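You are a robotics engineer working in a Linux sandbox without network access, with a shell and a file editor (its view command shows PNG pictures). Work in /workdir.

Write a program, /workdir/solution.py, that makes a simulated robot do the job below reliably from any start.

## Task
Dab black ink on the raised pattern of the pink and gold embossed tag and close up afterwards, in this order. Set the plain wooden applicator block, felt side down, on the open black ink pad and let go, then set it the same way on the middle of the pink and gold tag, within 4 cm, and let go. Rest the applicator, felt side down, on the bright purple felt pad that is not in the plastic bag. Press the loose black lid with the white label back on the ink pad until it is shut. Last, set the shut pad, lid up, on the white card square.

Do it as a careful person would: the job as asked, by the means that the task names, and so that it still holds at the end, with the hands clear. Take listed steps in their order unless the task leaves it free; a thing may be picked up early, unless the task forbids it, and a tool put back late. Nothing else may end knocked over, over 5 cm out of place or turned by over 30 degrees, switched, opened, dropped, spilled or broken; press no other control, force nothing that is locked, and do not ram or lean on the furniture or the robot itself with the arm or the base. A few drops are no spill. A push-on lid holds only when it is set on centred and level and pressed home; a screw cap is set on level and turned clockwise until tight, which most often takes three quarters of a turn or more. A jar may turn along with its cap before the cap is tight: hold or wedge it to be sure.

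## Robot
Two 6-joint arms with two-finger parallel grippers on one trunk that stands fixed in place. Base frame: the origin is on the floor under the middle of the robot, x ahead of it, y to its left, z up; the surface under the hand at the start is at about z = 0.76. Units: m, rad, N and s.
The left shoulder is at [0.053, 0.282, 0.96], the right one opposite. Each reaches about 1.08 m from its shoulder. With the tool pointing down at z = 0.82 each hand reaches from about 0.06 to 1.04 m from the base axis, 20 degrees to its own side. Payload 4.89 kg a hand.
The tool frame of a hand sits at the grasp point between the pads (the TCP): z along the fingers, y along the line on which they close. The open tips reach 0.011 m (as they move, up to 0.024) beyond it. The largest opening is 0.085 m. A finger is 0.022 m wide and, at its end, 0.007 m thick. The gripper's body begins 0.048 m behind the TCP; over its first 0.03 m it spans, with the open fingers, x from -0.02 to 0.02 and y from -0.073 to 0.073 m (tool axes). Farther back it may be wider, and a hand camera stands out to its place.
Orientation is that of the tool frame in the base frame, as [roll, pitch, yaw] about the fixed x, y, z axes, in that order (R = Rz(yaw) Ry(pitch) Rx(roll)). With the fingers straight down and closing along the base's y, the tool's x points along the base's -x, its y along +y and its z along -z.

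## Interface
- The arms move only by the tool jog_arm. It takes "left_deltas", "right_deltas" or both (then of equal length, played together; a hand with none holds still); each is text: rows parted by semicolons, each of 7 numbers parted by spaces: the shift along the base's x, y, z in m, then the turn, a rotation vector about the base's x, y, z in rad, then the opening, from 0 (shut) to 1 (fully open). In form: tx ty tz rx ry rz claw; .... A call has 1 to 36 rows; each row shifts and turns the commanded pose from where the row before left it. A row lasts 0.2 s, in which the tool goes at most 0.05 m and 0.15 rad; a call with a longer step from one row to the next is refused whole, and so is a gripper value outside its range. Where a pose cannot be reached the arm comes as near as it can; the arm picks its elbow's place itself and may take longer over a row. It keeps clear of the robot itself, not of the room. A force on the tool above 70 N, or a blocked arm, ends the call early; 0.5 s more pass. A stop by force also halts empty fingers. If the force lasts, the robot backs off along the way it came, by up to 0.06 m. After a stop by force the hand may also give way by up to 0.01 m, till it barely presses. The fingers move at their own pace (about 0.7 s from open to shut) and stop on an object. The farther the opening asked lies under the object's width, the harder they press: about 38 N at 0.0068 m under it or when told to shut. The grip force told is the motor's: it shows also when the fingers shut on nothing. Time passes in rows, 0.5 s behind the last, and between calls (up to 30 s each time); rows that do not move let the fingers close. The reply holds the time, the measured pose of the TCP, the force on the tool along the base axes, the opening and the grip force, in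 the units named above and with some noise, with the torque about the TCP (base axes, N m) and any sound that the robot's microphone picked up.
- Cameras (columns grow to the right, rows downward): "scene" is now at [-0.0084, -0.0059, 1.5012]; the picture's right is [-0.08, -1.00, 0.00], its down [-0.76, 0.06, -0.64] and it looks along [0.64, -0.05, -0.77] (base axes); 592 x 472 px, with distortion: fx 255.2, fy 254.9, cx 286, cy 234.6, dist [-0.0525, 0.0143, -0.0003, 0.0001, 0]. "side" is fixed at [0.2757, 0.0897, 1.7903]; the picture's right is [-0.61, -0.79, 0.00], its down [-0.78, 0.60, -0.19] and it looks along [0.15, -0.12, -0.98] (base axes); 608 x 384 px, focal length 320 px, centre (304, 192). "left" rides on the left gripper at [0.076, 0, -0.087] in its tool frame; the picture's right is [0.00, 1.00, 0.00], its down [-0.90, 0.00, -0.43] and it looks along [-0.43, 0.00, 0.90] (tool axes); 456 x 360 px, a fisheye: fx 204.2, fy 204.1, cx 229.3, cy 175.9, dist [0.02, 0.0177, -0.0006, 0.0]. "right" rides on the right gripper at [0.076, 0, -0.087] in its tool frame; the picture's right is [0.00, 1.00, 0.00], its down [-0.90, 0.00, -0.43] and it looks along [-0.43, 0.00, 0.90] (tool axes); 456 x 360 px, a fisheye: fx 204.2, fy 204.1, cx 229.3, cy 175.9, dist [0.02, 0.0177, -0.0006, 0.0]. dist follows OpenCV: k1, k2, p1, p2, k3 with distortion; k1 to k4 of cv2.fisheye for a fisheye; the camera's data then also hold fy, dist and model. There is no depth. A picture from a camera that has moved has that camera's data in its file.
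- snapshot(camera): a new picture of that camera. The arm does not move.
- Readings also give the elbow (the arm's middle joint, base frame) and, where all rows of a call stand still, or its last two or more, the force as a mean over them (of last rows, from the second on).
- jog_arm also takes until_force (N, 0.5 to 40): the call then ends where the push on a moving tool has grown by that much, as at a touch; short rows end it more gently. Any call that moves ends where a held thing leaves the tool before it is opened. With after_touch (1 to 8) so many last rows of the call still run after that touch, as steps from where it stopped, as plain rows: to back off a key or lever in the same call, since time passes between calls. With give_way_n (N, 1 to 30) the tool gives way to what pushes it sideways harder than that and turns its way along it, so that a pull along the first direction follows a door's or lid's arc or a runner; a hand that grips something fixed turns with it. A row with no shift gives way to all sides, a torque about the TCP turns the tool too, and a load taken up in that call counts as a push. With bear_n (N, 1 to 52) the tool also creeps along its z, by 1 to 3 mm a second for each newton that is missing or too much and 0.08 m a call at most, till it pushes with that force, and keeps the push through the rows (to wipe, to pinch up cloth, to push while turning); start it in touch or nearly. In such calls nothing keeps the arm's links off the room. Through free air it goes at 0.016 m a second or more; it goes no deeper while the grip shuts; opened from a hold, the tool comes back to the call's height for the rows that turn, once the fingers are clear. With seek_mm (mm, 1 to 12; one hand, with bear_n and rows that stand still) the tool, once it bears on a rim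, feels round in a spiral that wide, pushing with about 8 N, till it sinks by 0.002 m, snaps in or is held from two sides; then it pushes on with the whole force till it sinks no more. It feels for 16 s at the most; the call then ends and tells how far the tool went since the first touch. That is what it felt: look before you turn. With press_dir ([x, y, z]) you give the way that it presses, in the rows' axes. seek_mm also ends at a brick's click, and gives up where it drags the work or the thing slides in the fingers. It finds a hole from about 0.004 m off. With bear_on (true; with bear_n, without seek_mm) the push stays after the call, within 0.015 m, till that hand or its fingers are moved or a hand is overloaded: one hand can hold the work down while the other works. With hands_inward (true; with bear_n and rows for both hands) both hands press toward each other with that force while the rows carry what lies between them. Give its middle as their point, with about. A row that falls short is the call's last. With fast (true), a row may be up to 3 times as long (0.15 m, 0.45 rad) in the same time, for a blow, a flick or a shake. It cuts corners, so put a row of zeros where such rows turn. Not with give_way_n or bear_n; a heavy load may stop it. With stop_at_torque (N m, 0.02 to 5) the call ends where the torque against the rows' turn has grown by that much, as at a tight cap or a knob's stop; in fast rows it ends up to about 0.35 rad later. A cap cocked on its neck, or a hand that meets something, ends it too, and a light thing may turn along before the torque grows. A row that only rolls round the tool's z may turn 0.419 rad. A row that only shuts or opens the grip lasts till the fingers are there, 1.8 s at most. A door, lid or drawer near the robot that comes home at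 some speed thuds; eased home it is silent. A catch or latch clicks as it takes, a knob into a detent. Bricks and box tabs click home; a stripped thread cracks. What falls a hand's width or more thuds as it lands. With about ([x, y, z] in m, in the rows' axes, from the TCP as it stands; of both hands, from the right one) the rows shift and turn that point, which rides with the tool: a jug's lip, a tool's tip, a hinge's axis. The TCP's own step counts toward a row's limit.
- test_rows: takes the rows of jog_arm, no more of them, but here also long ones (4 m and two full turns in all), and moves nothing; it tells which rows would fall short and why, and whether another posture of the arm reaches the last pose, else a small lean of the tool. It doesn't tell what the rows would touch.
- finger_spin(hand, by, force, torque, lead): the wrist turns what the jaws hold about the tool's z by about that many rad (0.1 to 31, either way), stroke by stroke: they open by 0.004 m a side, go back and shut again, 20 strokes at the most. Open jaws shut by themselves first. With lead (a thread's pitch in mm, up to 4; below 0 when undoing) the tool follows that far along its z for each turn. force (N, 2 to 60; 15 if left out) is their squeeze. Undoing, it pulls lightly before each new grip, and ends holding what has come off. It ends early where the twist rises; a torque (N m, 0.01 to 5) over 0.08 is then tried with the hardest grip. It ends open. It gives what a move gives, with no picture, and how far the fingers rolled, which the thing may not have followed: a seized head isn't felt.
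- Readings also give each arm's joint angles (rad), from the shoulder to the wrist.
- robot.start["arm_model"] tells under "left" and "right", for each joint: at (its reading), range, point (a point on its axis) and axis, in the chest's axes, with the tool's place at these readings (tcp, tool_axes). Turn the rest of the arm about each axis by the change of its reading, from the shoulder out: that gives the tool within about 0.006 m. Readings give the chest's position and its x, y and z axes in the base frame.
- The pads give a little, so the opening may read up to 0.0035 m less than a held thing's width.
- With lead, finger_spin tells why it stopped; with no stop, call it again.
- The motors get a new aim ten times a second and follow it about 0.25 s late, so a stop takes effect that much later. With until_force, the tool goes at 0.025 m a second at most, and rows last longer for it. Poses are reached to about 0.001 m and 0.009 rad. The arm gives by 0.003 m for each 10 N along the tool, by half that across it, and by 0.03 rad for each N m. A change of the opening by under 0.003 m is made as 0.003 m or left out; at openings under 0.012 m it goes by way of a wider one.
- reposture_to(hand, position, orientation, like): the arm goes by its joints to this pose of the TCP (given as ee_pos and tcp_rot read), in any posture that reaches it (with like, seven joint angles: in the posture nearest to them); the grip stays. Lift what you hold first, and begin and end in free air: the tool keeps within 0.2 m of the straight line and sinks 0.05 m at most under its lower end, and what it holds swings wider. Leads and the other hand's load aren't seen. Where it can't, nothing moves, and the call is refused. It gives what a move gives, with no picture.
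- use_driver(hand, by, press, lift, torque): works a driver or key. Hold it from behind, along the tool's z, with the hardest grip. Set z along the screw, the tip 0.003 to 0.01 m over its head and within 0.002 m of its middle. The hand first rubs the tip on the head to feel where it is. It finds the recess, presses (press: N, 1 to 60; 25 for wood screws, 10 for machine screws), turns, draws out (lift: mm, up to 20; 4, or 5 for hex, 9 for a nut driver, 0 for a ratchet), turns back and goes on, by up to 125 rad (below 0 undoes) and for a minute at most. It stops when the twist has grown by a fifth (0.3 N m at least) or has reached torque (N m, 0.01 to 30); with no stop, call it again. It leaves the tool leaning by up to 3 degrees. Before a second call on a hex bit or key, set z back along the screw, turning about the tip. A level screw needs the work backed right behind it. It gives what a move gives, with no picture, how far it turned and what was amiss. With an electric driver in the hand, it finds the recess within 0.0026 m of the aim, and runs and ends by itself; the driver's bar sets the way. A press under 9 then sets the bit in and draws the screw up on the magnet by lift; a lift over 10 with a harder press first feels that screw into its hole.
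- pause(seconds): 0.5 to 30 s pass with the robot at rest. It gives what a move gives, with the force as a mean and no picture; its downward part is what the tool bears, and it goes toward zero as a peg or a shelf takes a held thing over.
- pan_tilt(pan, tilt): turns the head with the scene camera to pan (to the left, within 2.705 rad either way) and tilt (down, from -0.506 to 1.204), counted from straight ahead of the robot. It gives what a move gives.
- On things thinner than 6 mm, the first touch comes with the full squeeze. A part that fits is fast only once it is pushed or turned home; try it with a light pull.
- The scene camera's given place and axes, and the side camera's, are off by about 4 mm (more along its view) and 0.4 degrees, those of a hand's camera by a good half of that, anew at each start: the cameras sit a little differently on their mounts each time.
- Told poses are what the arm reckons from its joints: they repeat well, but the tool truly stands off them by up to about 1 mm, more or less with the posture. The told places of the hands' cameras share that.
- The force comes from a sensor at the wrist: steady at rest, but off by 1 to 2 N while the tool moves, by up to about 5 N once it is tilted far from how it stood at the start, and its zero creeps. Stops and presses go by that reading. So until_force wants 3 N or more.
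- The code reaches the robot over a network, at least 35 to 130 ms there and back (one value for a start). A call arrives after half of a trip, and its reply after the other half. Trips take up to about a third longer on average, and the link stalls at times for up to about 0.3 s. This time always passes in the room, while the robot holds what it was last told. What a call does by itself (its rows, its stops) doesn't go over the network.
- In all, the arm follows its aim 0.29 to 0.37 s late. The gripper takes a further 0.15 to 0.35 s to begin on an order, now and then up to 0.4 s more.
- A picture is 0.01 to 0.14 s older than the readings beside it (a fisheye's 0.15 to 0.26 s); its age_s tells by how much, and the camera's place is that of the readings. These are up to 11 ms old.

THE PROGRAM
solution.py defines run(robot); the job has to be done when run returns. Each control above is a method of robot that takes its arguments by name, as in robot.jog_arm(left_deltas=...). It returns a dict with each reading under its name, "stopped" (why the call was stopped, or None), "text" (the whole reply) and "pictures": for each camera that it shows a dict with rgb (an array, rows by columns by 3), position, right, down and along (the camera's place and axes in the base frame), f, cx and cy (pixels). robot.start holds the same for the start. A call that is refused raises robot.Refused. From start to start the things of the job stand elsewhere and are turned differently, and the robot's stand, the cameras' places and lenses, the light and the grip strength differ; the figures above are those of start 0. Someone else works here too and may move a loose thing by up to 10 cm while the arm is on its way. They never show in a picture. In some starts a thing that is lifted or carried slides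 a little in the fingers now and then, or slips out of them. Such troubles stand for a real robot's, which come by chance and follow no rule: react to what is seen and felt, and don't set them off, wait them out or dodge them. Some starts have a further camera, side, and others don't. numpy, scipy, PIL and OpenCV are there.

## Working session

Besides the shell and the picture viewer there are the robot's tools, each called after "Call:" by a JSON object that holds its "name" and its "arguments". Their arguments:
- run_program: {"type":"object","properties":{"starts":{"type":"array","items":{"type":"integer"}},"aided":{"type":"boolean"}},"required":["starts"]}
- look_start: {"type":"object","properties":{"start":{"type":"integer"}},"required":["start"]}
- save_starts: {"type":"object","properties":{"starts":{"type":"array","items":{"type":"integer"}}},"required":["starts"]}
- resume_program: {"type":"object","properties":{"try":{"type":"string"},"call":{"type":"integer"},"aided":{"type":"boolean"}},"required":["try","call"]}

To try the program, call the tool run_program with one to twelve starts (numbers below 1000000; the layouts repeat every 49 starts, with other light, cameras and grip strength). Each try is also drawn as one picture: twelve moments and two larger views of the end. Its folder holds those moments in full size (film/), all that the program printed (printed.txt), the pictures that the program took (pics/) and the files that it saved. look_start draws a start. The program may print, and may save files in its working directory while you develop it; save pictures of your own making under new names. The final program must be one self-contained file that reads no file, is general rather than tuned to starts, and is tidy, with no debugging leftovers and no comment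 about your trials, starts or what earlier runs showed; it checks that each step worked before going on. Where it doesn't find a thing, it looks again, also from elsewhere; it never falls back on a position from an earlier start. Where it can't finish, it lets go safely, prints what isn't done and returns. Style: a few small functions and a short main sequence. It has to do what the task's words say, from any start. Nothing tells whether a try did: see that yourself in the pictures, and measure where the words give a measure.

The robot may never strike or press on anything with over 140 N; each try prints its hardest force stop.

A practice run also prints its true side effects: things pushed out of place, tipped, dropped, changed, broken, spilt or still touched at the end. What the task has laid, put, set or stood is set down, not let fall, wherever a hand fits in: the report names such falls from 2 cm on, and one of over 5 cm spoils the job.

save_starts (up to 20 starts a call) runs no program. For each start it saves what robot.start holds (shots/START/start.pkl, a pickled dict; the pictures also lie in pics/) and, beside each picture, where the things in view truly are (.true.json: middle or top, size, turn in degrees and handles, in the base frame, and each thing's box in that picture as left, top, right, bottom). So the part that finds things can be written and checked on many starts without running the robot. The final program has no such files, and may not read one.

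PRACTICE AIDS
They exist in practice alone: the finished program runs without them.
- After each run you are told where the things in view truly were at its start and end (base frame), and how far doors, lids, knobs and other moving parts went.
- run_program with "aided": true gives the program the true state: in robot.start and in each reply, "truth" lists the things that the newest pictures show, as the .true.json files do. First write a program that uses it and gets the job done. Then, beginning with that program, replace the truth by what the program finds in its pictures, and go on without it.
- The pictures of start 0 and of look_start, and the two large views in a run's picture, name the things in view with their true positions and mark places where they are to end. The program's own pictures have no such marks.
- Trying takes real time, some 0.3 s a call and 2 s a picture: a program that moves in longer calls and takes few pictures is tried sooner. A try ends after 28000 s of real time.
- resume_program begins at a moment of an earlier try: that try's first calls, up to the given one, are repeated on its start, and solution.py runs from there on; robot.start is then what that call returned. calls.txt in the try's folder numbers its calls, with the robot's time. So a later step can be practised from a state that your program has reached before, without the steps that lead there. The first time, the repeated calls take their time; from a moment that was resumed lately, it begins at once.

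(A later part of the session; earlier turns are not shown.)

Call:
{"name": "run_program", "arguments": {"starts": [2,0,47], "aided": true}}

```text
start 2: the program ran to its end; ended at 39 s after 35 calls; force stops 0; side effects: applicator is still touched; craft sheet is still touched; picture: runs/009_start2/film.png
truly, at the start (base frame, m): wooden ink applicator middle [0.702, 0.139, 0.773], turned 78.0 degrees; black ink pad middle [0.613, -0.16, 0.768], turned -141.0 degrees; inked embossed tag middle [0.31, 0.179, 0.761], turned -153.0 degrees; purple felt pad middle [0.866, 0.124, 0.761], its own corners [[0.841, 0.131, 0.761], [0.866, 0.103, 0.761], [0.886, 0.113, 0.761], [0.868, 0.147, 0.761]], 100% lying open; white mount board square middle [0.447, -0.208, 0.761], turned -172.0 degrees; press lever middle [0.818, -0.385, 0.997], turned to -0.0 degrees (shut 0.0, open 80.0); upper die middle [0.762, -0.385, 0.848], slid to -0.0 (shut 0.0, open 0.038); fluted lid middle [0.621, 0.339, 0.78], turned -120.0 degrees; embossing powder jar middle [0.621, 0.339, 0.771], turned -120.0 degrees; embossing press middle [0.77, -0.385, 0.837], turned -90.0 degrees; stained craft sheet middle [0.698, 0.125, 0.761], its own corners [[0.552, 0.226, 0.76], [0.566, 0.006, 0.76], [0.844, 0.024, 0.76], [0.83, 0.244, 0.76]], 100% lying open; ink pad lid middle [0.42, 0.0, 0.766], turned -90.0 degrees; smooth foil tag middle [0.78, -0.211, 0.761], turned -94.0 degrees; green felt pad middle [0.744, 0.335, 0.77], its own corners [[0.723, 0.345, 0.766], [0.739, 0.313, 0.771], [0.764, 0.323, 0.774], [0.751, 0.357, 0.77]], 100% lying open; speckled grey felt pad middle [0.776, 0.245, 0.762], its own corners [[0.753, 0.261, 0.761], [0.754, 0.232, 0.762], [0.798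, 0.23, 0.762], [0.798, 0.258, 0.761]], 100% lying open; clean felt pad middle [0.745, 0.327, 0.763], its own corners [[0.735, 0.348, 0.762], [0.721, 0.326, 0.764], [0.755, 0.307, 0.765], [0.77, 0.328, 0.762]], 100% lying open
truly, at the end (base frame, m): wooden ink applicator middle [0.701, 0.279, 0.813], turned 78.0 degrees; black ink pad middle [0.613, -0.16, 0.768], turned -141.0 degrees; inked embossed tag middle [0.31, 0.179, 0.761], turned -153.0 degrees; purple felt pad middle [0.866, 0.124, 0.761], its own corners [[0.841, 0.131, 0.761], [0.866, 0.103, 0.761], [0.886, 0.113, 0.761], [0.868, 0.147, 0.761]], 100% lying open; white mount board square middle [0.447, -0.208, 0.761], turned -172.0 degrees; stained craft sheet middle [0.698, 0.125, 0.762], its own corners [[0.552, 0.227, 0.76], [0.566, 0.006, 0.76], [0.844, 0.024, 0.76], [0.829, 0.244, 0.762]], 100% lying open; green felt pad middle [0.744, 0.335, 0.77], its own corners [[0.723, 0.345, 0.766], [0.739, 0.313, 0.771], [0.764, 0.323, 0.774], [0.751, 0.357, 0.77]], 100% lying open; clean felt pad middle [0.745, 0.327, 0.763], its own corners [[0.735, 0.348, 0.762], [0.721, 0.326, 0.764], [0.755, 0.307, 0.765], [0.77, 0.328, 0.762]], 100% lying open; tan felt pad middle [0.74, 0.337, 0.767], its own corners [[0.722, 0.353, 0.763], [0.734, 0.316, 0.768], [0.757, 0.323, 0.771], [0.749, 0.359, 0.766]], 100% lying open; clean felt pad middle [0.752, 0.329, 0.767], its own corners [[0.742, 0.343, 0.764], [0.739, 0.314, 0.766], [0.762, 0.314, 0.769], [0.767, 0.344, 0.769]], 100% lying open; speckled grey felt pad middle [0.777, 0.244, 0.761], its own corners [[0.75, 0.251, 0.761], [0.761, 0.223, 0.761], [0.803, 0.237, 0.761], [0.793, 0.264, 0.761]], 100% lying open; fluted lid middle [0.621, 0.339, 0.78], turned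 -120.0 degrees; magenta felt pad middle [0.757, 0.359, 0.765], its own corners [[0.748, 0.372, 0.762], [0.735, 0.352, 0.762], [0.767, 0.344, 0.767], [0.779, 0.367, 0.768]], 100% lying open; embossing powder jar middle [0.621, 0.339, 0.771], turned -120.0 degrees; wine red felt pad middle [0.779, 0.342, 0.764], its own corners [[0.769, 0.356, 0.764], [0.766, 0.325, 0.765], [0.789, 0.327, 0.763], [0.791, 0.359, 0.765]], 100% lying open; used brown applicator felt middle [0.703, 0.163, 0.766], turned 80.0 degrees
truly, parts that move: press lever turns from 0 (shut) to 80 (open) degrees: -0 at the start, -0 to -0 on the way, -0 at the end; upper die slides from 0 (shut) to 38 (open) mm: -0 at the start, -0 to -0 on the way, -0 at the end
0.813] 78.0 0
MOVED stained craft sheet [0.696, 0.119, 0.784] None -> [0.698, 0.125, 0.762] None None
MOVED black felt pad [0.789, 0.207, 0.785] None -> [0.794, 0.219, 0.763] None None
MOVED speckled grey felt pad [0.777, 0.241, 0.761] None -> [0.777, 0.244, 0.761] None None
  l 1 {} -> 31.0 [0.701, 0.1589, 0.8279] [-101.8   -0. ] [-0.4, -0.7, -0.8] 0.036 33.1 []
  snap scene 0.02
SHEET ([0.698, 0.125, 0.762], 0.77, [[0.552, 0.227, 0.76], [0.566, 0.007, 0.76], [0.844, 0.024, 0.76], [0.829, 0.244, 0.762]]) [0.704, 0.162, 0.767] [-0.4, -0.7, -0.8] [-1.7, -0.3, 8.6]
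MOVED wooden ink applicator [0.701, 0.159, 0.813] 78.0 -> [0.701, 0.169, 0.813] 78.0 0
  l 2 {} -> 32.3 [0.7009, 0.1685, 0.8286] [-101.9   -0. ] [0.1, -0.8, -0.8] 0.036 32.3 []
  snap scene 0.03
SHEET ([0.698, 0.125, 0.762], 0.77, [[0.552, 0.227, 0.76], [0.566, 0.006, 0.76], [0.844, 0.024, 0.76], [0.829, 0.244, 0.762]]) [0.704, 0.162, 0.767] [0.1, -0.8, -0.8] [-1.4, -0.5, 9.0]
MOVED wooden ink applicator [0.701, 0.169, 0.813] 78.0 -> [0.702, 0.189, 0.813] 78.0 0
  l 2 {} -> 33.6 [0.7013, 0.1886, 0.8282] [-101.9   -0. ] [-0.8, -0.6, -0.3] 0.036 32.7 []
  snap scene 0.05
SHEET ([0.698, 0.125, 0.762], 0.77, [[0.552, 0.227, 0.76], [0.566, 0.006, 0.76], [0.844, 0.024, 0.76], [0.829, 0.244, 0.762]]) [0.704, 0.162, 0.766] [-0.8, -0.6, -0.3] [-1.5, -0.9, 8.7]
MOVED wooden ink applicator [0.702, 0.189, 0.813] 78.0 -> [0.701, 0.21, 0.814] 78.0 0
  l 3 {} -> 35.0 [0.7009, 0.2091, 0.8286] [-101.8   -0. ] [0.3, -0.3, -0.2] 0.036 32.9 []
  snap scene 0.07
SHEET ([0.698, 0.125, 0.762], 0.77, [[0.552, 0.227, 0.76], [0.566, 0.006, 0.76], [0.844, 0.024, 0.76], [0.829, 0.244, 0.762]]) [0.704, 0.163, 0.766] [0.3, -0.3, -0.2] [-1.4, -0.4, 9.1]
MOVED wooden ink applicator [0.701, 0.21, 0.813] 78.0 -> [0.702, 0.24, 0.814] 78.0 0
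  l 3 {} -> 36.6 [0.7013, 0.2391, 0.8287] [-101.9   -0. ] [-0.5, -0.5, 0.2] 0.036 32.6 []
  snap scene 0.1
SHEET ([0.698, 0.125, 0.762], 0.77, [[0.552, 0.227, 0.76], [0.566, 0.007, 0.76], [0.844, 0.024, 0.76], [0.829, 0.244, 0.762]]) [0.704, 0.163, 0.766] [-0.5, -0.5, 0.2] [-1.8, -0.6, 9.3]
MOVED wooden ink applicator [0.701, 0.239, 0.813] 78.0 -> [0.701, 0.279, 0.813] 78.0 0
  l 5 {} -> 38.5 [0.7007, 0.2784, 0.8284] [-101.9   -0. ] [-0.2, -0.1, -0.9] 0.036 32.8 []
  snap scene 0.14
SHEET ([0.698, 0.125, 0.762], 0.769, [[0.552, 0.227, 0.76], [0.566, 0.006, 0.76], [0.844, 0.024, 0.76], [0.829, 0.244, 0.762]]) [0.703, 0.163, 0.766] [-0.2, -0.1, -0.9] [-1.7, -0.7, 9.3]
  snap left e
  snap right e

start 0: the program ran to its end; ended at 35 s after 35 calls; force stops 0; side effects: applicator is still touched; craft sheet is still touched; picture: runs/009_start0/film.png
truly, at the start (base frame, m): wooden ink applicator middle [0.812, 0.012, 0.773], turned 178.0 degrees; black ink pad middle [0.627, -0.2, 0.768], turned 170.0 degrees; inked embossed tag middle [0.319, 0.15, 0.761], turned 138.0 degrees; purple felt pad middle [0.866, 0.124, 0.761], its own corners [[0.841, 0.131, 0.761], [0.866, 0.103, 0.761], [0.886, 0.113, 0.761], [0.868, 0.147, 0.761]], 100% lying open; white mount board square middle [0.389, -0.217, 0.761], turned -55.0 degrees; fluted lid middle [0.621, 0.339, 0.78], turned -120.0 degrees; embossing powder jar middle [0.621, 0.339, 0.771], turned -120.0 degrees; press lever middle [0.818, -0.385, 0.997], turned to -0.0 degrees (shut 0.0, open 80.0); upper die middle [0.762, -0.385, 0.848], slid to -0.0 (shut 0.0, open 0.038); green felt pad middle [0.744, 0.335, 0.77], its own corners [[0.723, 0.345, 0.766], [0.739, 0.313, 0.771],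 [0.764, 0.323, 0.774], [0.751, 0.357, 0.77]], 100% lying open; foil tape roll middle [0.706, 0.397, 0.768], turned -90.0 degrees; tan felt pad middle [0.74, 0.337, 0.767], its own corners [[0.722, 0.353, 0.763], [0.734, 0.316, 0.768], [0.757, 0.323, 0.771], [0.749, 0.359, 0.766]], 100% lying open; stained craft sheet middle [0.698, 0.125, 0.76], its own corners [[0.552, 0.226, 0.76], [0.566, 0.006, 0.76], [0.844, 0.024, 0.763], [0.83, 0.244, 0.76]], 100% lying open; clean felt pad middle [0.745, 0.327, 0.763], its own corners [[0.735, 0.348, 0.762], [0.721, 0.326, 0.764], [0.755, 0.307, 0.765], [0.77, 0.328, 0.762]], 100% lying open; clean felt pad middle [0.752, 0.329, 0.767], its own corners [[0.742, 0.343, 0.764], [0.739, 0.314, 0.766], [0.762, 0.314, 0.769], [0.767, 0.344, 0.769]], 100% lying open; magenta felt pad middle [0.757, 0.359, 0.765], its own corners [[0.748, 0.372, 0.762], [0.735, 0.352, 0.762], [0.767, 0.344, 0.767], [0.779, 0.367, 0.768]], 100% lying open
truly, at the end (base frame, m): wooden ink applicator middle [0.812, -0.128, 0.81], turned 178.0 degrees; black ink pad middle [0.627, -0.2, 0.768], turned 170.0 degrees; inked embossed tag middle [0.319, 0.15, 0.761], turned 138.0 degrees; purple felt pad middle [0.866, 0.124, 0.761], its own corners [[0.841, 0.131, 0.761], [0.866, 0.103, 0.761], [0.886, 0.113, 0.761], [0.868, 0.147, 0.761]], 100% lying open; white mount board square middle [0.389, -0.217, 0.761], turned -55.0 degrees; embossed silver tag middle [0.755, -0.099, 0.761], turned -82.0 degrees; black felt pad middle [0.795, 0.208, 0.762], its own corners [[0.775, 0.223, 0.762], [0.775, 0.195, 0.762], [0.811, 0.192, 0.762], [0.817, 0.222, 0.762]], 100% lying open; smooth foil tag middle [0.78, -0.211, 0.761], turned -94.0 degrees; stained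 craft sheet middle [0.698, 0.125, 0.76], its own corners [[0.552, 0.226, 0.76], [0.566, 0.006, 0.76], [0.845, 0.024, 0.76], [0.83, 0.244, 0.76]], 100% lying open; green ink bottle middle [0.921, 0.184, 0.792], turned -70.0 degrees; bottle cap middle [0.921, 0.184, 0.814], turned -70.0 degrees; blue ink bottle middle [0.861, 0.239, 0.792], turned -86.0 degrees; grey ink bottle middle [0.905, 0.211, 0.792], turned 158.0 degrees; speckled grey felt pad middle [0.776, 0.245, 0.762], its own corners [[0.753, 0.261, 0.761], [0.754, 0.232, 0.762], [0.798, 0.229, 0.762], [0.799, 0.258, 0.761]], 100% lying open; bottle cap middle [0.861, 0.239, 0.814], turned -86.0 degrees; bottle cap middle [0.905, 0.211, 0.814], turned 158.0 degrees
truly, parts that move: press lever turns from 0 (shut) to 80 (open) degrees: -0 at the start, -0 to -0 on the way, -0 at the end; upper die slides from 0 (shut) to 38 (open) mm: -0 at the start, -0 to -0 on the way, -0 at the end
, 0.014, 0.813] 178.0 -> [0.812, 0.003, 0.81] 178.0 1
  r 1 {} -> 27.8 [0.8104, 0.0032, 0.8277] [-2.1  0.2] [-1.0, -0.5, 0.4] 0.036 37.5 []
  snap scene 0.01
SHEET ([0.698, 0.125, 0.76], 0.76, [[0.552, 0.226, 0.76], [0.566, 0.006, 0.76], [0.845, 0.024, 0.76], [0.83, 0.244, 0.76]]) None [-2.8, 0.0, 5.9] [-1.0, -0.5, 0.4]
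MOVED wooden ink applicator [0.812, 0.003, 0.81] 178.0 -> [0.812, -0.007, 0.81] 178.0 1
  r 1 {} -> 28.7 [0.8109, -0.0072, 0.8276] [-2.2  0.2] [0.0, 0.0, -0.3] 0.036 37.9 []
  snap scene 0.02
SHEET ([0.698, 0.125, 0.76], 0.76, [[0.552, 0.226, 0.76], [0.566, 0.006, 0.76], [0.845, 0.024, 0.76], [0.83, 0.244, 0.76]]) None [-2.7, -0.3, 5.9] [0.0, 0.0, -0.3]
MOVED wooden ink applicator [0.812, -0.007, 0.81] 178.0 -> [0.812, -0.017, 0.809] 178.0 1
  r 1 {} -> 29.6 [0.8109, -0.0172, 0.8274] [-2.1  0.2] [-0.3, -0.2, -0.8] 0.036 37.5 []
  snap scene 0.03
SHEET ([0.698, 0.125, 0.76], 0.76, [[0.552, 0.226, 0.76], [0.566, 0.006, 0.76], [0.845, 0.024, 0.76], [0.83, 0.244, 0.76]]) None [-3.0, 0.3, 6.1] [-0.3, -0.2, -0.8]
MOVED wooden ink applicator [0.812, -0.017, 0.809] 178.0 -> [0.812, -0.037, 0.81] 178.0 1
  r 3 {} -> 30.9 [0.8114, -0.0371, 0.8276] [-2.2  0.2] [0.0, 0.1, -0.4] 0.036 37.3 []
  snap scene 0.05
SHEET ([0.698, 0.125, 0.76], 0.76, [[0.552, 0.226, 0.76], [0.566, 0.006, 0.76], [0.845, 0.024, 0.76], [0.83, 0.244, 0.76]]) None [-3.1, 0.3, 6.2] [0.0, 0.1, -0.4]
MOVED wooden ink applicator [0.812, -0.037, 0.81] 178.0 -> [0.812, -0.057, 0.809] 178.0 1
  r 3 {} -> 32.2 [0.8109, -0.0574, 0.8273] [-2.2  0.2] [0.0, -0.4, 0.1] 0.036 37.7 []
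  snap scene 0.07
SHEET ([0.698, 0.125, 0.76], 0.76, [[0.552, 0.226, 0.76], [0.566, 0.006, 0.76], [0.845, 0.024, 0.76], [0.83, 0.244, 0.76]]) None [-2.9, -0.1, 5.8] [0.0, -0.4, 0.1]
MOVED wooden ink applicator [0.812, -0.057, 0.809] 178.0 -> [0.812, -0.087, 0.81] 178.0 1
  r 3 {} -> 33.5 [0.8108, -0.0872, 0.8278] [-2.2  0.2] [0.2, -0.5, -0.2] 0.036 37.9 []
  snap scene 0.1
SHEET ([0.698, 0.125, 0.76], 0.76, [[0.552, 0.226, 0.76], [0.566, 0.006, 0.76], [0.845, 0.024, 0.76], [0.83, 0.244, 0.76]]) None [-3.3, 0.0, 6.4] [0.2, -0.5, -0.2]
MOVED wooden ink applicator [0.812, -0.087, 0.81] 178.0 -> [0.812, -0.128, 0.81] 178.0 1
  r 4 {} -> 35.0 [0.8107, -0.1277, 0.8281] [-2.2  0.2] [0.6, -0.5, -0.3] 0.036 37.1 []
  snap scene 0.14
SHEET ([0.698, 0.125, 0.76], 0.76, [[0.552, 0.226, 0.76], [0.566, 0.006, 0.76], [0.845, 0.024, 0.76], [0.83, 0.244, 0.76]]) None [-2.8, -0.1, 5.7] [0.6, -0.5, -0.3]
  snap right e
  snap left e

start 47: the program ran to its end; ended at 38 s after 35 calls; force stops 0; side effects: applicator is still touched; craft sheet is still touched; picture: runs/009_start47/film.png
truly, at the start (base frame, m): wooden ink applicator middle [0.814, 0.044, 0.773], turned -13.0 degrees; black ink pad middle [0.608, -0.238, 0.768], turned 65.0 degrees; inked embossed tag middle [0.483, 0.259, 0.761], turned -6.0 degrees; purple felt pad middle [0.966, 0.074, 0.761], its own corners [[0.941, 0.081, 0.761], [0.966, 0.053, 0.761], [0.986, 0.063, 0.761], [0.968, 0.097, 0.761]], 100% lying open; white mount board square middle [0.423, -0.149, 0.761], turned 0.0 degrees; fluted lid middle [0.721, 0.289, 0.78], turned -120.0 degrees; embossing powder jar middle [0.721, 0.289, 0.771], turned -120.0 degrees; ink pad lid middle [0.52, -0.05, 0.766], turned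 -90.0 degrees; foil tape roll middle [0.806, 0.347, 0.768], turned -90.0 degrees; green felt pad middle [0.844, 0.285, 0.77], its own corners [[0.823, 0.295, 0.766], [0.839, 0.263, 0.771], [0.863, 0.273, 0.774], [0.851, 0.307, 0.77]], 100% lying open; tan felt pad middle [0.84, 0.287, 0.767], its own corners [[0.822, 0.303, 0.763], [0.834, 0.266, 0.768], [0.857, 0.273, 0.771], [0.849, 0.309, 0.766]], 100% lying open; clean felt pad middle [0.845, 0.277, 0.763], its own corners [[0.835, 0.298, 0.762], [0.821, 0.276, 0.764], [0.855, 0.256, 0.765], [0.87, 0.278, 0.762]], 100% lying open; clean felt pad middle [0.852, 0.279, 0.767], its own corners [[0.842, 0.293, 0.764], [0.839, 0.264, 0.766], [0.862, 0.264, 0.769], [0.867, 0.294, 0.769]], 100% lying open; stained craft sheet middle [0.798, 0.075, 0.761], its own corners [[0.652, 0.176, 0.76], [0.666, -0.044, 0.76], [0.944, -0.026, 0.76], [0.93, 0.194, 0.76]], 100% lying open; magenta felt pad middle [0.857, 0.309, 0.765], its own corners [[0.848, 0.322, 0.762], [0.835, 0.302, 0.762], [0.867, 0.294, 0.767], [0.879, 0.316, 0.768]], 100% lying open; speckled grey felt pad middle [0.876, 0.195, 0.762], its own corners [[0.853, 0.211, 0.761], [0.854, 0.182, 0.762], [0.898, 0.179, 0.762], [0.898, 0.208, 0.761]], 100% lying open
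truly, at the end (base frame, m): wooden ink applicator middle [0.816, -0.096, 0.813], turned -13.0 degrees; black ink pad middle [0.608, -0.238, 0.768], turned 65.0 degrees; inked embossed tag middle [0.483, 0.259, 0.761], turned -6.0 degrees; purple felt pad middle [0.966, 0.074, 0.761], its own corners [[0.941, 0.081, 0.761], [0.966, 0.053, 0.761], [0.986, 0.063, 0.761], [0.968, 0.097, 0.761]], 100% lying open; white mount board square middle [0.423, -0.149, 0.761], turned 0.0 degrees; stained craft sheet middle [0.798, 0.075, 0.762], its own corners [[0.652, 0.177, 0.76], [0.666, -0.043, 0.76], [0.943, -0.027, 0.76], [0.931, 0.193, 0.76]], 100% lying open; speckled grey felt pad middle [0.877, 0.194, 0.762], its own corners [[0.854, 0.211, 0.761], [0.855, 0.181, 0.762], [0.898, 0.179, 0.762], [0.899, 0.207, 0.761]], 100% lying open; black felt pad middle [0.895, 0.158, 0.762], its own corners [[0.876, 0.174, 0.762], [0.874, 0.146, 0.762], [0.911, 0.141, 0.762], [0.918, 0.172, 0.762]], 100% lying open; embossed silver tag middle [0.855, -0.149, 0.761], turned -82.0 degrees; used brown applicator felt middle [0.816, 0.039, 0.765], turned -9.0 degrees; clean felt pad middle [0.845, 0.277, 0.763], its own corners [[0.835, 0.298, 0.762], [0.821, 0.276, 0.764], [0.855, 0.256, 0.765], [0.87, 0.278, 0.762]], 100% lying open; clean felt pad middle [0.852, 0.279, 0.767], its own corners [[0.842, 0.293, 0.764], [0.839, 0.264, 0.766], [0.862, 0.264, 0.769], [0.867, 0.294, 0.769]], 100% lying open; green felt pad middle [0.844, 0.285, 0.77], its own corners [[0.823, 0.295, 0.766], [0.839, 0.263, 0.771], [0.863, 0.273, 0.774], [0.851, 0.307, 0.77]], 100% lying open; tan felt pad middle [0.84, 0.287, 0.767], its own corners [[0.822, 0.303, 0.763], [0.834, 0.266, 0.768], [0.857, 0.273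, 0.771], [0.849, 0.309, 0.766]], 100% lying open; blue ink bottle middle [0.961, 0.189, 0.792], turned -86.0 degrees; bottle cap middle [0.961, 0.189, 0.814], turned -86.0 degrees
truly, parts that move: upper die slides from 0 (shut) to 38 (open) mm: -0 at the start, -0 to -0 on the way, -0 at the end; press lever turns from 0 (shut) to 80 (open) degrees: -0 at the start, -0 to -0 on the way, -0 at the end
0.813] -13.0 1
  r 2 {} -> 29.1 [0.8144, 0.0351, 0.8285] [-13.    0.2] [0.0, 0.6, 0.0] 0.036 21.9 []
  snap scene 0.01
SHEET ([0.798, 0.075, 0.762], 0.769, [[0.652, 0.177, 0.76], [0.666, -0.043, 0.76], [0.943, -0.027, 0.76], [0.931, 0.193, 0.76]]) None [0.0, 0.1, 7.5] [0.0, 0.6, 0.0]
MOVED wooden ink applicator [0.816, 0.034, 0.813] -13.0 -> [0.816, 0.024, 0.813] -13.0 1
  r 1 {} -> 30.1 [0.814, 0.0245, 0.8287] [-13.    0.2] [0.0, 0.6, -0.5] 0.036 22.1 []
  snap scene 0.02
SHEET ([0.798, 0.075, 0.762], 0.769, [[0.652, 0.177, 0.76], [0.666, -0.043, 0.76], [0.943, -0.027, 0.76], [0.931, 0.193, 0.76]]) None [-0.3, 0.0, 7.9] [0.0, 0.6, -0.5]
MOVED wooden ink applicator [0.816, 0.024, 0.813] -13.0 -> [0.816, 0.014, 0.813] -13.0 1
  r 1 {} -> 31.2 [0.8146, 0.0146, 0.8283] [-13.    0.1] [-0.1, 0.1, -0.3] 0.036 21.9 []
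  snap scene 0.03
SHEET ([0.798, 0.075, 0.762], 0.769, [[0.652, 0.177, 0.76], [0.666, -0.043, 0.76], [0.943, -0.027, 0.76], [0.931, 0.193, 0.76]]) None [-0.1, -0.4, 7.8] [-0.1, 0.1, -0.3]
MOVED wooden ink applicator [0.816, 0.014, 0.813] -13.0 -> [0.816, -0.006, 0.813] -13.0 1
  r 3 {} -> 32.6 [0.8145, -0.0052, 0.8283] [-13.    0.1] [0.0, 0.4, 0.1] 0.036 21.7 []
  snap scene 0.05
SHEET ([0.798, 0.075, 0.762], 0.769, [[0.652, 0.177, 0.76], [0.666, -0.043, 0.76], [0.943, -0.027, 0.76], [0.931, 0.193, 0.76]]) None [-0.4, -0.2, 7.3] [0.0, 0.4, 0.1]
MOVED wooden ink applicator [0.816, -0.006, 0.813] -13.0 -> [0.816, -0.026, 0.814] -13.0 1
  r 3 {} -> 34.0 [0.8139, -0.0256, 0.8287] [-13.    0.2] [-0.1, 0.3, 0.2] 0.036 20.8 []
  snap scene 0.07
SHEET ([0.798, 0.075, 0.762], 0.769, [[0.652, 0.177, 0.76], [0.666, -0.043, 0.76], [0.943, -0.027, 0.76], [0.931, 0.193, 0.76]]) None [0.2, 0.0, 7.3] [-0.1, 0.3, 0.2]
MOVED wooden ink applicator [0.816, -0.027, 0.814] -13.0 -> [0.816, -0.056, 0.813] -13.0 1
  r 3 {} -> 35.5 [0.8143, -0.0551, 0.8281] [-13.    0.2] [-0.3, 0.9, -0.1] 0.036 22.0 []
  snap scene 0.1
SHEET ([0.798, 0.075, 0.762], 0.768, [[0.652, 0.177, 0.76], [0.666, -0.043, 0.76], [0.943, -0.027, 0.76], [0.931, 0.193, 0.76]]) None [-0.4, -0.1, 7.6] [-0.3, 0.9, -0.1]
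MOVED wooden ink applicator [0.816, -0.056, 0.813] -13.0 -> [0.816, -0.096, 0.813] -13.0 1
  r 5 {} -> 37.3 [0.8141, -0.0957, 0.8281] [-13.    0.2] [-0.3, 0.5, 0.1] 0.036 22.0 []
  snap scene 0.14
SHEET ([0.798, 0.075, 0.762], 0.768, [[0.652, 0.177, 0.76], [0.666, -0.043, 0.76], [0.943, -0.027, 0.76], [0.931, 0.193, 0.76]]) None [-0.6, -0.3, 7.6] [-0.3, 0.5, 0.1]
  snap right e
  snap left e
```

```bash
cd /workdir && ls && ls runs && cat dev/aided1.py
```

```text
dev
pics
runs
shots
solution.py
start0
004_start2
005_start2
006_start2
007_start0
007_start26
007_start39
008_start0
008_start2
008_start47
009_start0
009_start2
009_start47
import numpy as np, cv2, pickle, itertools
from scipy.spatial.transform import Rotation as Rot
TABLE=0.76
def rot(yaw,tilt=0.):
    return Rot.from_euler('yz',[-tilt,yaw]).as_matrix()@np.diag([-1.,1,-1])
def wrap(a,p=2*np.pi): return (a+p/2)%p-p/2
def tip(w): return 0.011+0.055*(np.sqrt(1-((w/2-0.005)/0.057)**2)-0.753)
def fk(m,q):
    R=np.eye(3);t=np.array([0,0,0.96]);ax=[];pt=[]
    for a,p,q0,qi in zip(m['axis'],m['point'],m['at'],q):
        a=np.array(a);p=np.array(p)
        ax.append(R@a);pt.append(R@p+t)
        Ri=cv2.Rodrigues(a*(qi-q0))[0]
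        t=t+R@(p-Ri@p);R=R@Ri
    return R@m['tcp']+t,R@np.array(m['tool_axes']).T,np.array(ax),np.array(pt)
def ik(m,pose):
    q=np.array(m['at'],float);lo,hi=np.array(m['range']).T; R=rot(*pose[3:])
    for i in range(40):
        p1,R1,ax,pt=fk(m,q)
        e=np.r_[pose[:3]-p1,0.3*cv2.Rodrigues(R@R1.T)[0].ravel()]
        if np.linalg.norm(e)<5e-4: return q
        J=np.c_[np.cross(ax,p1-pt),0.3*ax].T
        dq=J.T@np.linalg.solve(J@J.T+1e-4*np.eye(6),e)
        q=np.clip(q+dq*min(1,0.5/np.abs(dq).max()),lo,hi)
class Arm:
    def __init__(s,w,name):
        s.w=w;s.name=name;s.model=w.robot.start['arm_model'][name];s.claw=1.
        s.side=1 if name=='left' else -1
        s.cmd=s.measured()
    def measured(s):
        o=s.w.last; R=Rot.from_euler('xyz',o[s.name+'_tcp_rot']).as_matrix()
        yaw=np.arctan2(-R[0,1],R[1,1]); tilt=np.arcsin(-R[2,0])
        return np.r_[o[s.name+'_ee_pos'],yaw,tilt]
    def width(s): return s.w.last[s.name+'_gripper_width']
    def can(s,pose):
        q=ik(s.model,np.array(pose,float))
        return q is not None and 0.2<q[3]<2.8 and abs(q[6])<2.3 and abs(q[5]-np.pi/2)<1.1
    def jog(s,rows,**k):
        txt=';'.join(' '.join('%.6f'%v for v in [*r,s.claw]) for r in rows)
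        o=s.w.note(s.w.robot.jog_arm(**{s.name+'_deltas':txt},**k)); h=s.name
        extra=[l[:110] for l in o['text'].split('\n') if not l.startswith(('left_','right_','t:','chest','head','left joints','right joints'))]
        print(' ',h[0],len(rows),k,'->',o['t'],o[h+'_ee_pos'],np.round(np.degrees(s.measured()[3:]),1),o[h+'_wrist_force'],o[h+'_gripper_width'],o[h+'_gripper_force'],extra)
        return o
    def move(s,*goals,step=0.04,**k):
        path=[s.cmd]
        for g in goals:
            g=np.array(g,float);a=path[-1];d=g-a
            n=max(1,int(np.ceil(max(np.linalg.norm(d[:3])/step,np.linalg.norm(d[3:])/0.14))))
            path+=[a+d*(i+1)/n for i in range(n)]
        for i in range(0,len(path)-1,36):
            seg=path[i:i+37]
            rows=[np.r_[b[:3]-a[:3],Rot.from_matrix(rot(*b[3:])@rot(*a[3:]).T).as_rotvec()] for a,b in zip(seg,seg[1:])]
            o=s.jog(rows,**k); s.cmd=seg[-1]
            if o['stopped']:
                m=s.measured()
                if 'row\'s line' in o['stopped'] and np.allclose(seg[0][[0,1,3,4]],seg[-1][[0,1,3,4]]): s.cmd=np.r_[seg[0][:2],m[2],seg[0][3:]]
                else: s.cmd=m
                break
        if np.linalg.norm(s.cmd[:3]-s.measured()[:3])>0.003: print('  OFF',s.cmd,s.measured())
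        return o
    def at(s,z): return np.r_[s.cmd[:2],z,s.cmd[3:]]
    def grip(s,w): s.claw=min(1,w/0.085); return s.jog([np.zeros(6)])
    def park(s):
        g=[0.36,0.52*s.side,1.0,0,0]
        if np.linalg.norm(s.cmd-g)>0.01:
            s.claw=1; s.move(s.at(max(s.cmd[2],0.92)),g)
APP,PAD,TAG,FELT,LID,CARD='wooden ink applicator','black ink pad','inked embossed tag','purple felt pad','ink pad lid','white mount board square'
class World:
    def __init__(s,robot):
        s.robot=robot;s.last=robot.start;s.T={};s.pics=[];s.note(robot.start)
        s.arms=[Arm(s,'left'),Arm(s,'right')]
    def note(s,o):
        for t in o.get('truth') or []:
            n=t['name']
            if n in s.T and np.linalg.norm(np.subtract(t['centre'],s.T[n]['centre']))>0.003 and n not in('clean felt pad','bottle cap',"applicator's hook tape",'used brown applicator felt'):
                print('MOVED',n,s.T[n]['centre'],s.T[n].get('yaw'),'->',t['centre'],t.get('yaw'),t.get('tilt'))
            s.T[n]=t
        if 'left_ee_pos' in o: s.last=o
        return o
    def snap(s,c,tag):
        o=s.note(s.robot.snapshot(camera=c)); print('  snap',c,tag)
        s.pics.append((tag,c,o['pictures'][c],{k:v for k,v in s.last.items() if k not in('pictures','truth','arm_model')},{n:t for n,t in s.T.items() if n in(APP,PAD,TAG,FELT,LID,CARD)},[t['name'] for t in o['truth']]))
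    def pose(s,n):
        if n==LID and n not in s.T:
            f=s.T[FELT]['centre']; return np.array([f[0]-0.446,f[1]-0.124,np.pi/2])
        t=s.T[n]
        if n==FELT:
            c=np.array(t['own_corners']); d=c[1]-c[0]; yaw=np.arctan2(d[1],d[0])
        else: yaw=np.radians(t['yaw'])+(np.pi/2 if n==TAG else 0)
        return np.r_[t['centre'][:2],yaw]
    def use(s,arm):
        for a in s.arms:
            if a is not arm: a.park()
SIZE={APP:(0.056,0.036),LID:(0.096,0.066),PAD:(0.096,0.066)}
def grasp_pose(xy,yaw,tilt,width,foot,clear):
    z=rot(yaw,tilt)[:,2]
    up=0.008
    pt=np.r_[xy,foot+clear+0.011*np.sin(tilt)+up*np.cos(tilt)]
    return np.r_[pt-z*(tip(width)-up),yaw,tilt]
def plan(w,thing,src,dst,foot,top,carry):
    opts=[]
    clear=0.005 if thing==APP else 0.003
    for arm in w.arms:
        base=np.array([0.06,0.42*arm.side])
        rs=np.arctan2(*(src[:2]-base)[::-1]); rd=np.arctan2(*(dst[:2]-base)[::-1])
        for k in range(4):
            if thing!=APP and k%2: continue
            width=SIZE[thing][1-k%2]
            for dev in ((0,-.2,.2) if thing==APP else (0,)):
              y0=rs+wrap(src[2]+k*np.pi/2+dev-rs)
              for m in range(12 if thing==APP else 4):
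                off=m*np.pi/6 if thing==APP else m*np.pi/2
                mis=abs(wrap(off,np.pi))
                if thing==LID and mis>0.1: continue
                if thing==PAD: mis=0
                y1=rd+wrap(dst[2]+k*np.pi/2+off-rd)
                for tilt in np.radians(np.arange(0,51,5)):
                    cost=6*tilt+0.6*(k%2)+5*abs(dev)+0.5*mis+0.3*(abs(y0-rs)**2+abs(y1-rd)**2)+2*(np.linalg.norm(src[:2]-base)+np.linalg.norm(dst[:2]-base))
                    opts.append((cost,arm,width,y0,y1,tilt))
    opts.sort(key=lambda o:o[0]); memo={}
    def can(arm,p):
        key=(arm.name,*np.round(p,4))
        if key not in memo: memo[key]=arm.can(p)
        return memo[key]
    for cost,arm,width,y0,y1,tilt in opts:
        a=grasp_pose(src[:2],y0,tilt,width,foot,clear); b=grasp_pose(dst[:2],y1,tilt,width,top,clear)
        if can(arm,a) and can(arm,b): return arm,width,a,b
def view(w,arm,p,yaw,tag):
    base=np.array([0.06,0.42*arm.side]); d=p[:2]-base; r=np.arctan2(d[1],d[0]); d/=np.linalg.norm(d)
    for back,tilt,y in [(0,0,yaw),(0,0,r),(0.03,0.15,r),(0.06,0.15,r),(0.09,.2,r),(0.12,.2,r),(0.15,.2,r)]:
        g=np.r_[p[:2]-back*d,0.88,y,tilt]
        if arm.can(g): break
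    arm.claw=1
    arm.move(arm.at(max(arm.cmd[2],0.88)),g); w.snap(arm.name,tag)
def transfer(w,thing,target,tag):
    top={PAD:TABLE+(0.016 if thing==APP else 0.009),TAG:TABLE+0.001,FELT:TABLE+0.003,CARD:TABLE+0.002}[target]
    for attempt in range(6):
        print('TRANSFER',thing,target,attempt)
        w.snap('scene',tag+':scene')
        def replan():
            foot=w.T[thing]['foot_top_z'][0]-(0.003 if thing==APP else 0) if thing in w.T else TABLE
            return (*plan(w,thing,w.pose(thing),w.pose(target),foot,top,0),foot)
        arm,width,a,b,foot=replan(); w.use(arm)
        view(w,arm,w.pose(target),b[3],tag+':target')
        view(w,arm,w.pose(thing),a[3],tag+':thing')
        arm2,width,a,b,foot=replan()
        if arm2 is not arm: continue
        print('PLAN',arm.name,width,np.round(a,3),np.round(b,3),w.T[thing].get('tilt'))
        p0=w.pose(thing)
        arm.claw=min(1,(width+0.016)/0.085)
        arm.move(np.r_[a[:2],0.88,a[3:]],a+[0,0,0.035,0,0]); w.snap(arm.name,tag+':hover')
        if np.linalg.norm(w.pose(thing)[:2]-p0[:2])>0.004: continue
        o=arm.move(a,step=0.005,until_force=6)
        if o['stopped']: print('BLOCKED'); arm.move(arm.at(0.88)); continue
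        arm.grip(0); w.snap(arm.name,tag+':grip')
        if abs(arm.width()-width)>0.004: print('MISS'); arm.grip(0.085); arm.move(arm.at(0.88)); continue
        zc=a[2]-foot+TABLE+0.035
        o=arm.move(arm.at(zc),np.r_[b[:2],zc,b[3:]],step=0.025)
        w.snap(arm.name,tag+':over')
        t=w.T[thing]; print('HELD',t['centre'],t['yaw'],t['tilt'],'exp z',foot)
        if arm.width()<width-0.005: print('LOST'); arm.grip(0.085); arm.move(arm.at(0.88)); continue
        d=w.pose(target)-w.pose(thing)
        if np.linalg.norm(d[:2])>0.003 or thing==LID:
            print('CORR',d); b[:2]+=d[:2]
            if thing==LID: b[3]+=wrap(d[2],np.pi)
            arm.move(np.r_[b[:2],zc,b[3:]],step=0.025)
        o=arm.move(arm.at(b[2]-0.006),step=0.002,until_force=3.5); print('TOUCH',arm.measured()[2]-b[2])
        if thing==LID:
            o=arm.move(arm.at(arm.cmd[2]-0.014),step=0.0007,until_force=25); print('PRESS',arm.measured()[2]-b[2], 'snap' in o['text'])
        arm.grip(width+0.016); arm.move(arm.at(0.86)); arm.grip(0.085); w.snap(arm.name,tag+':after')
        d=w.pose(target)-w.pose(thing); print('RESULT',d[:2],w.T[thing]['tilt'],w.T[thing]['foot_top_z'])
        if np.linalg.norm(d[:2])<0.012: return True
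def run(robot):
    w=World(robot)
    try:
        for a in w.arms: a.park()
        w.note(robot.pan_tilt(pan=0.0,tilt=0.85))
        for th,ta,tag in ((APP,PAD,'1'),(APP,TAG,'2'),(APP,FELT,'3'),(LID,PAD,'4'),(PAD,CARD,'5')):
            if not transfer(w,th,ta,tag): print('FAILED',tag); break
        for a in w.arms: a.park()
        w.snap('scene','end')
    finally:
        pickle.dump(w.pics,open('pics.pkl','wb'))
```

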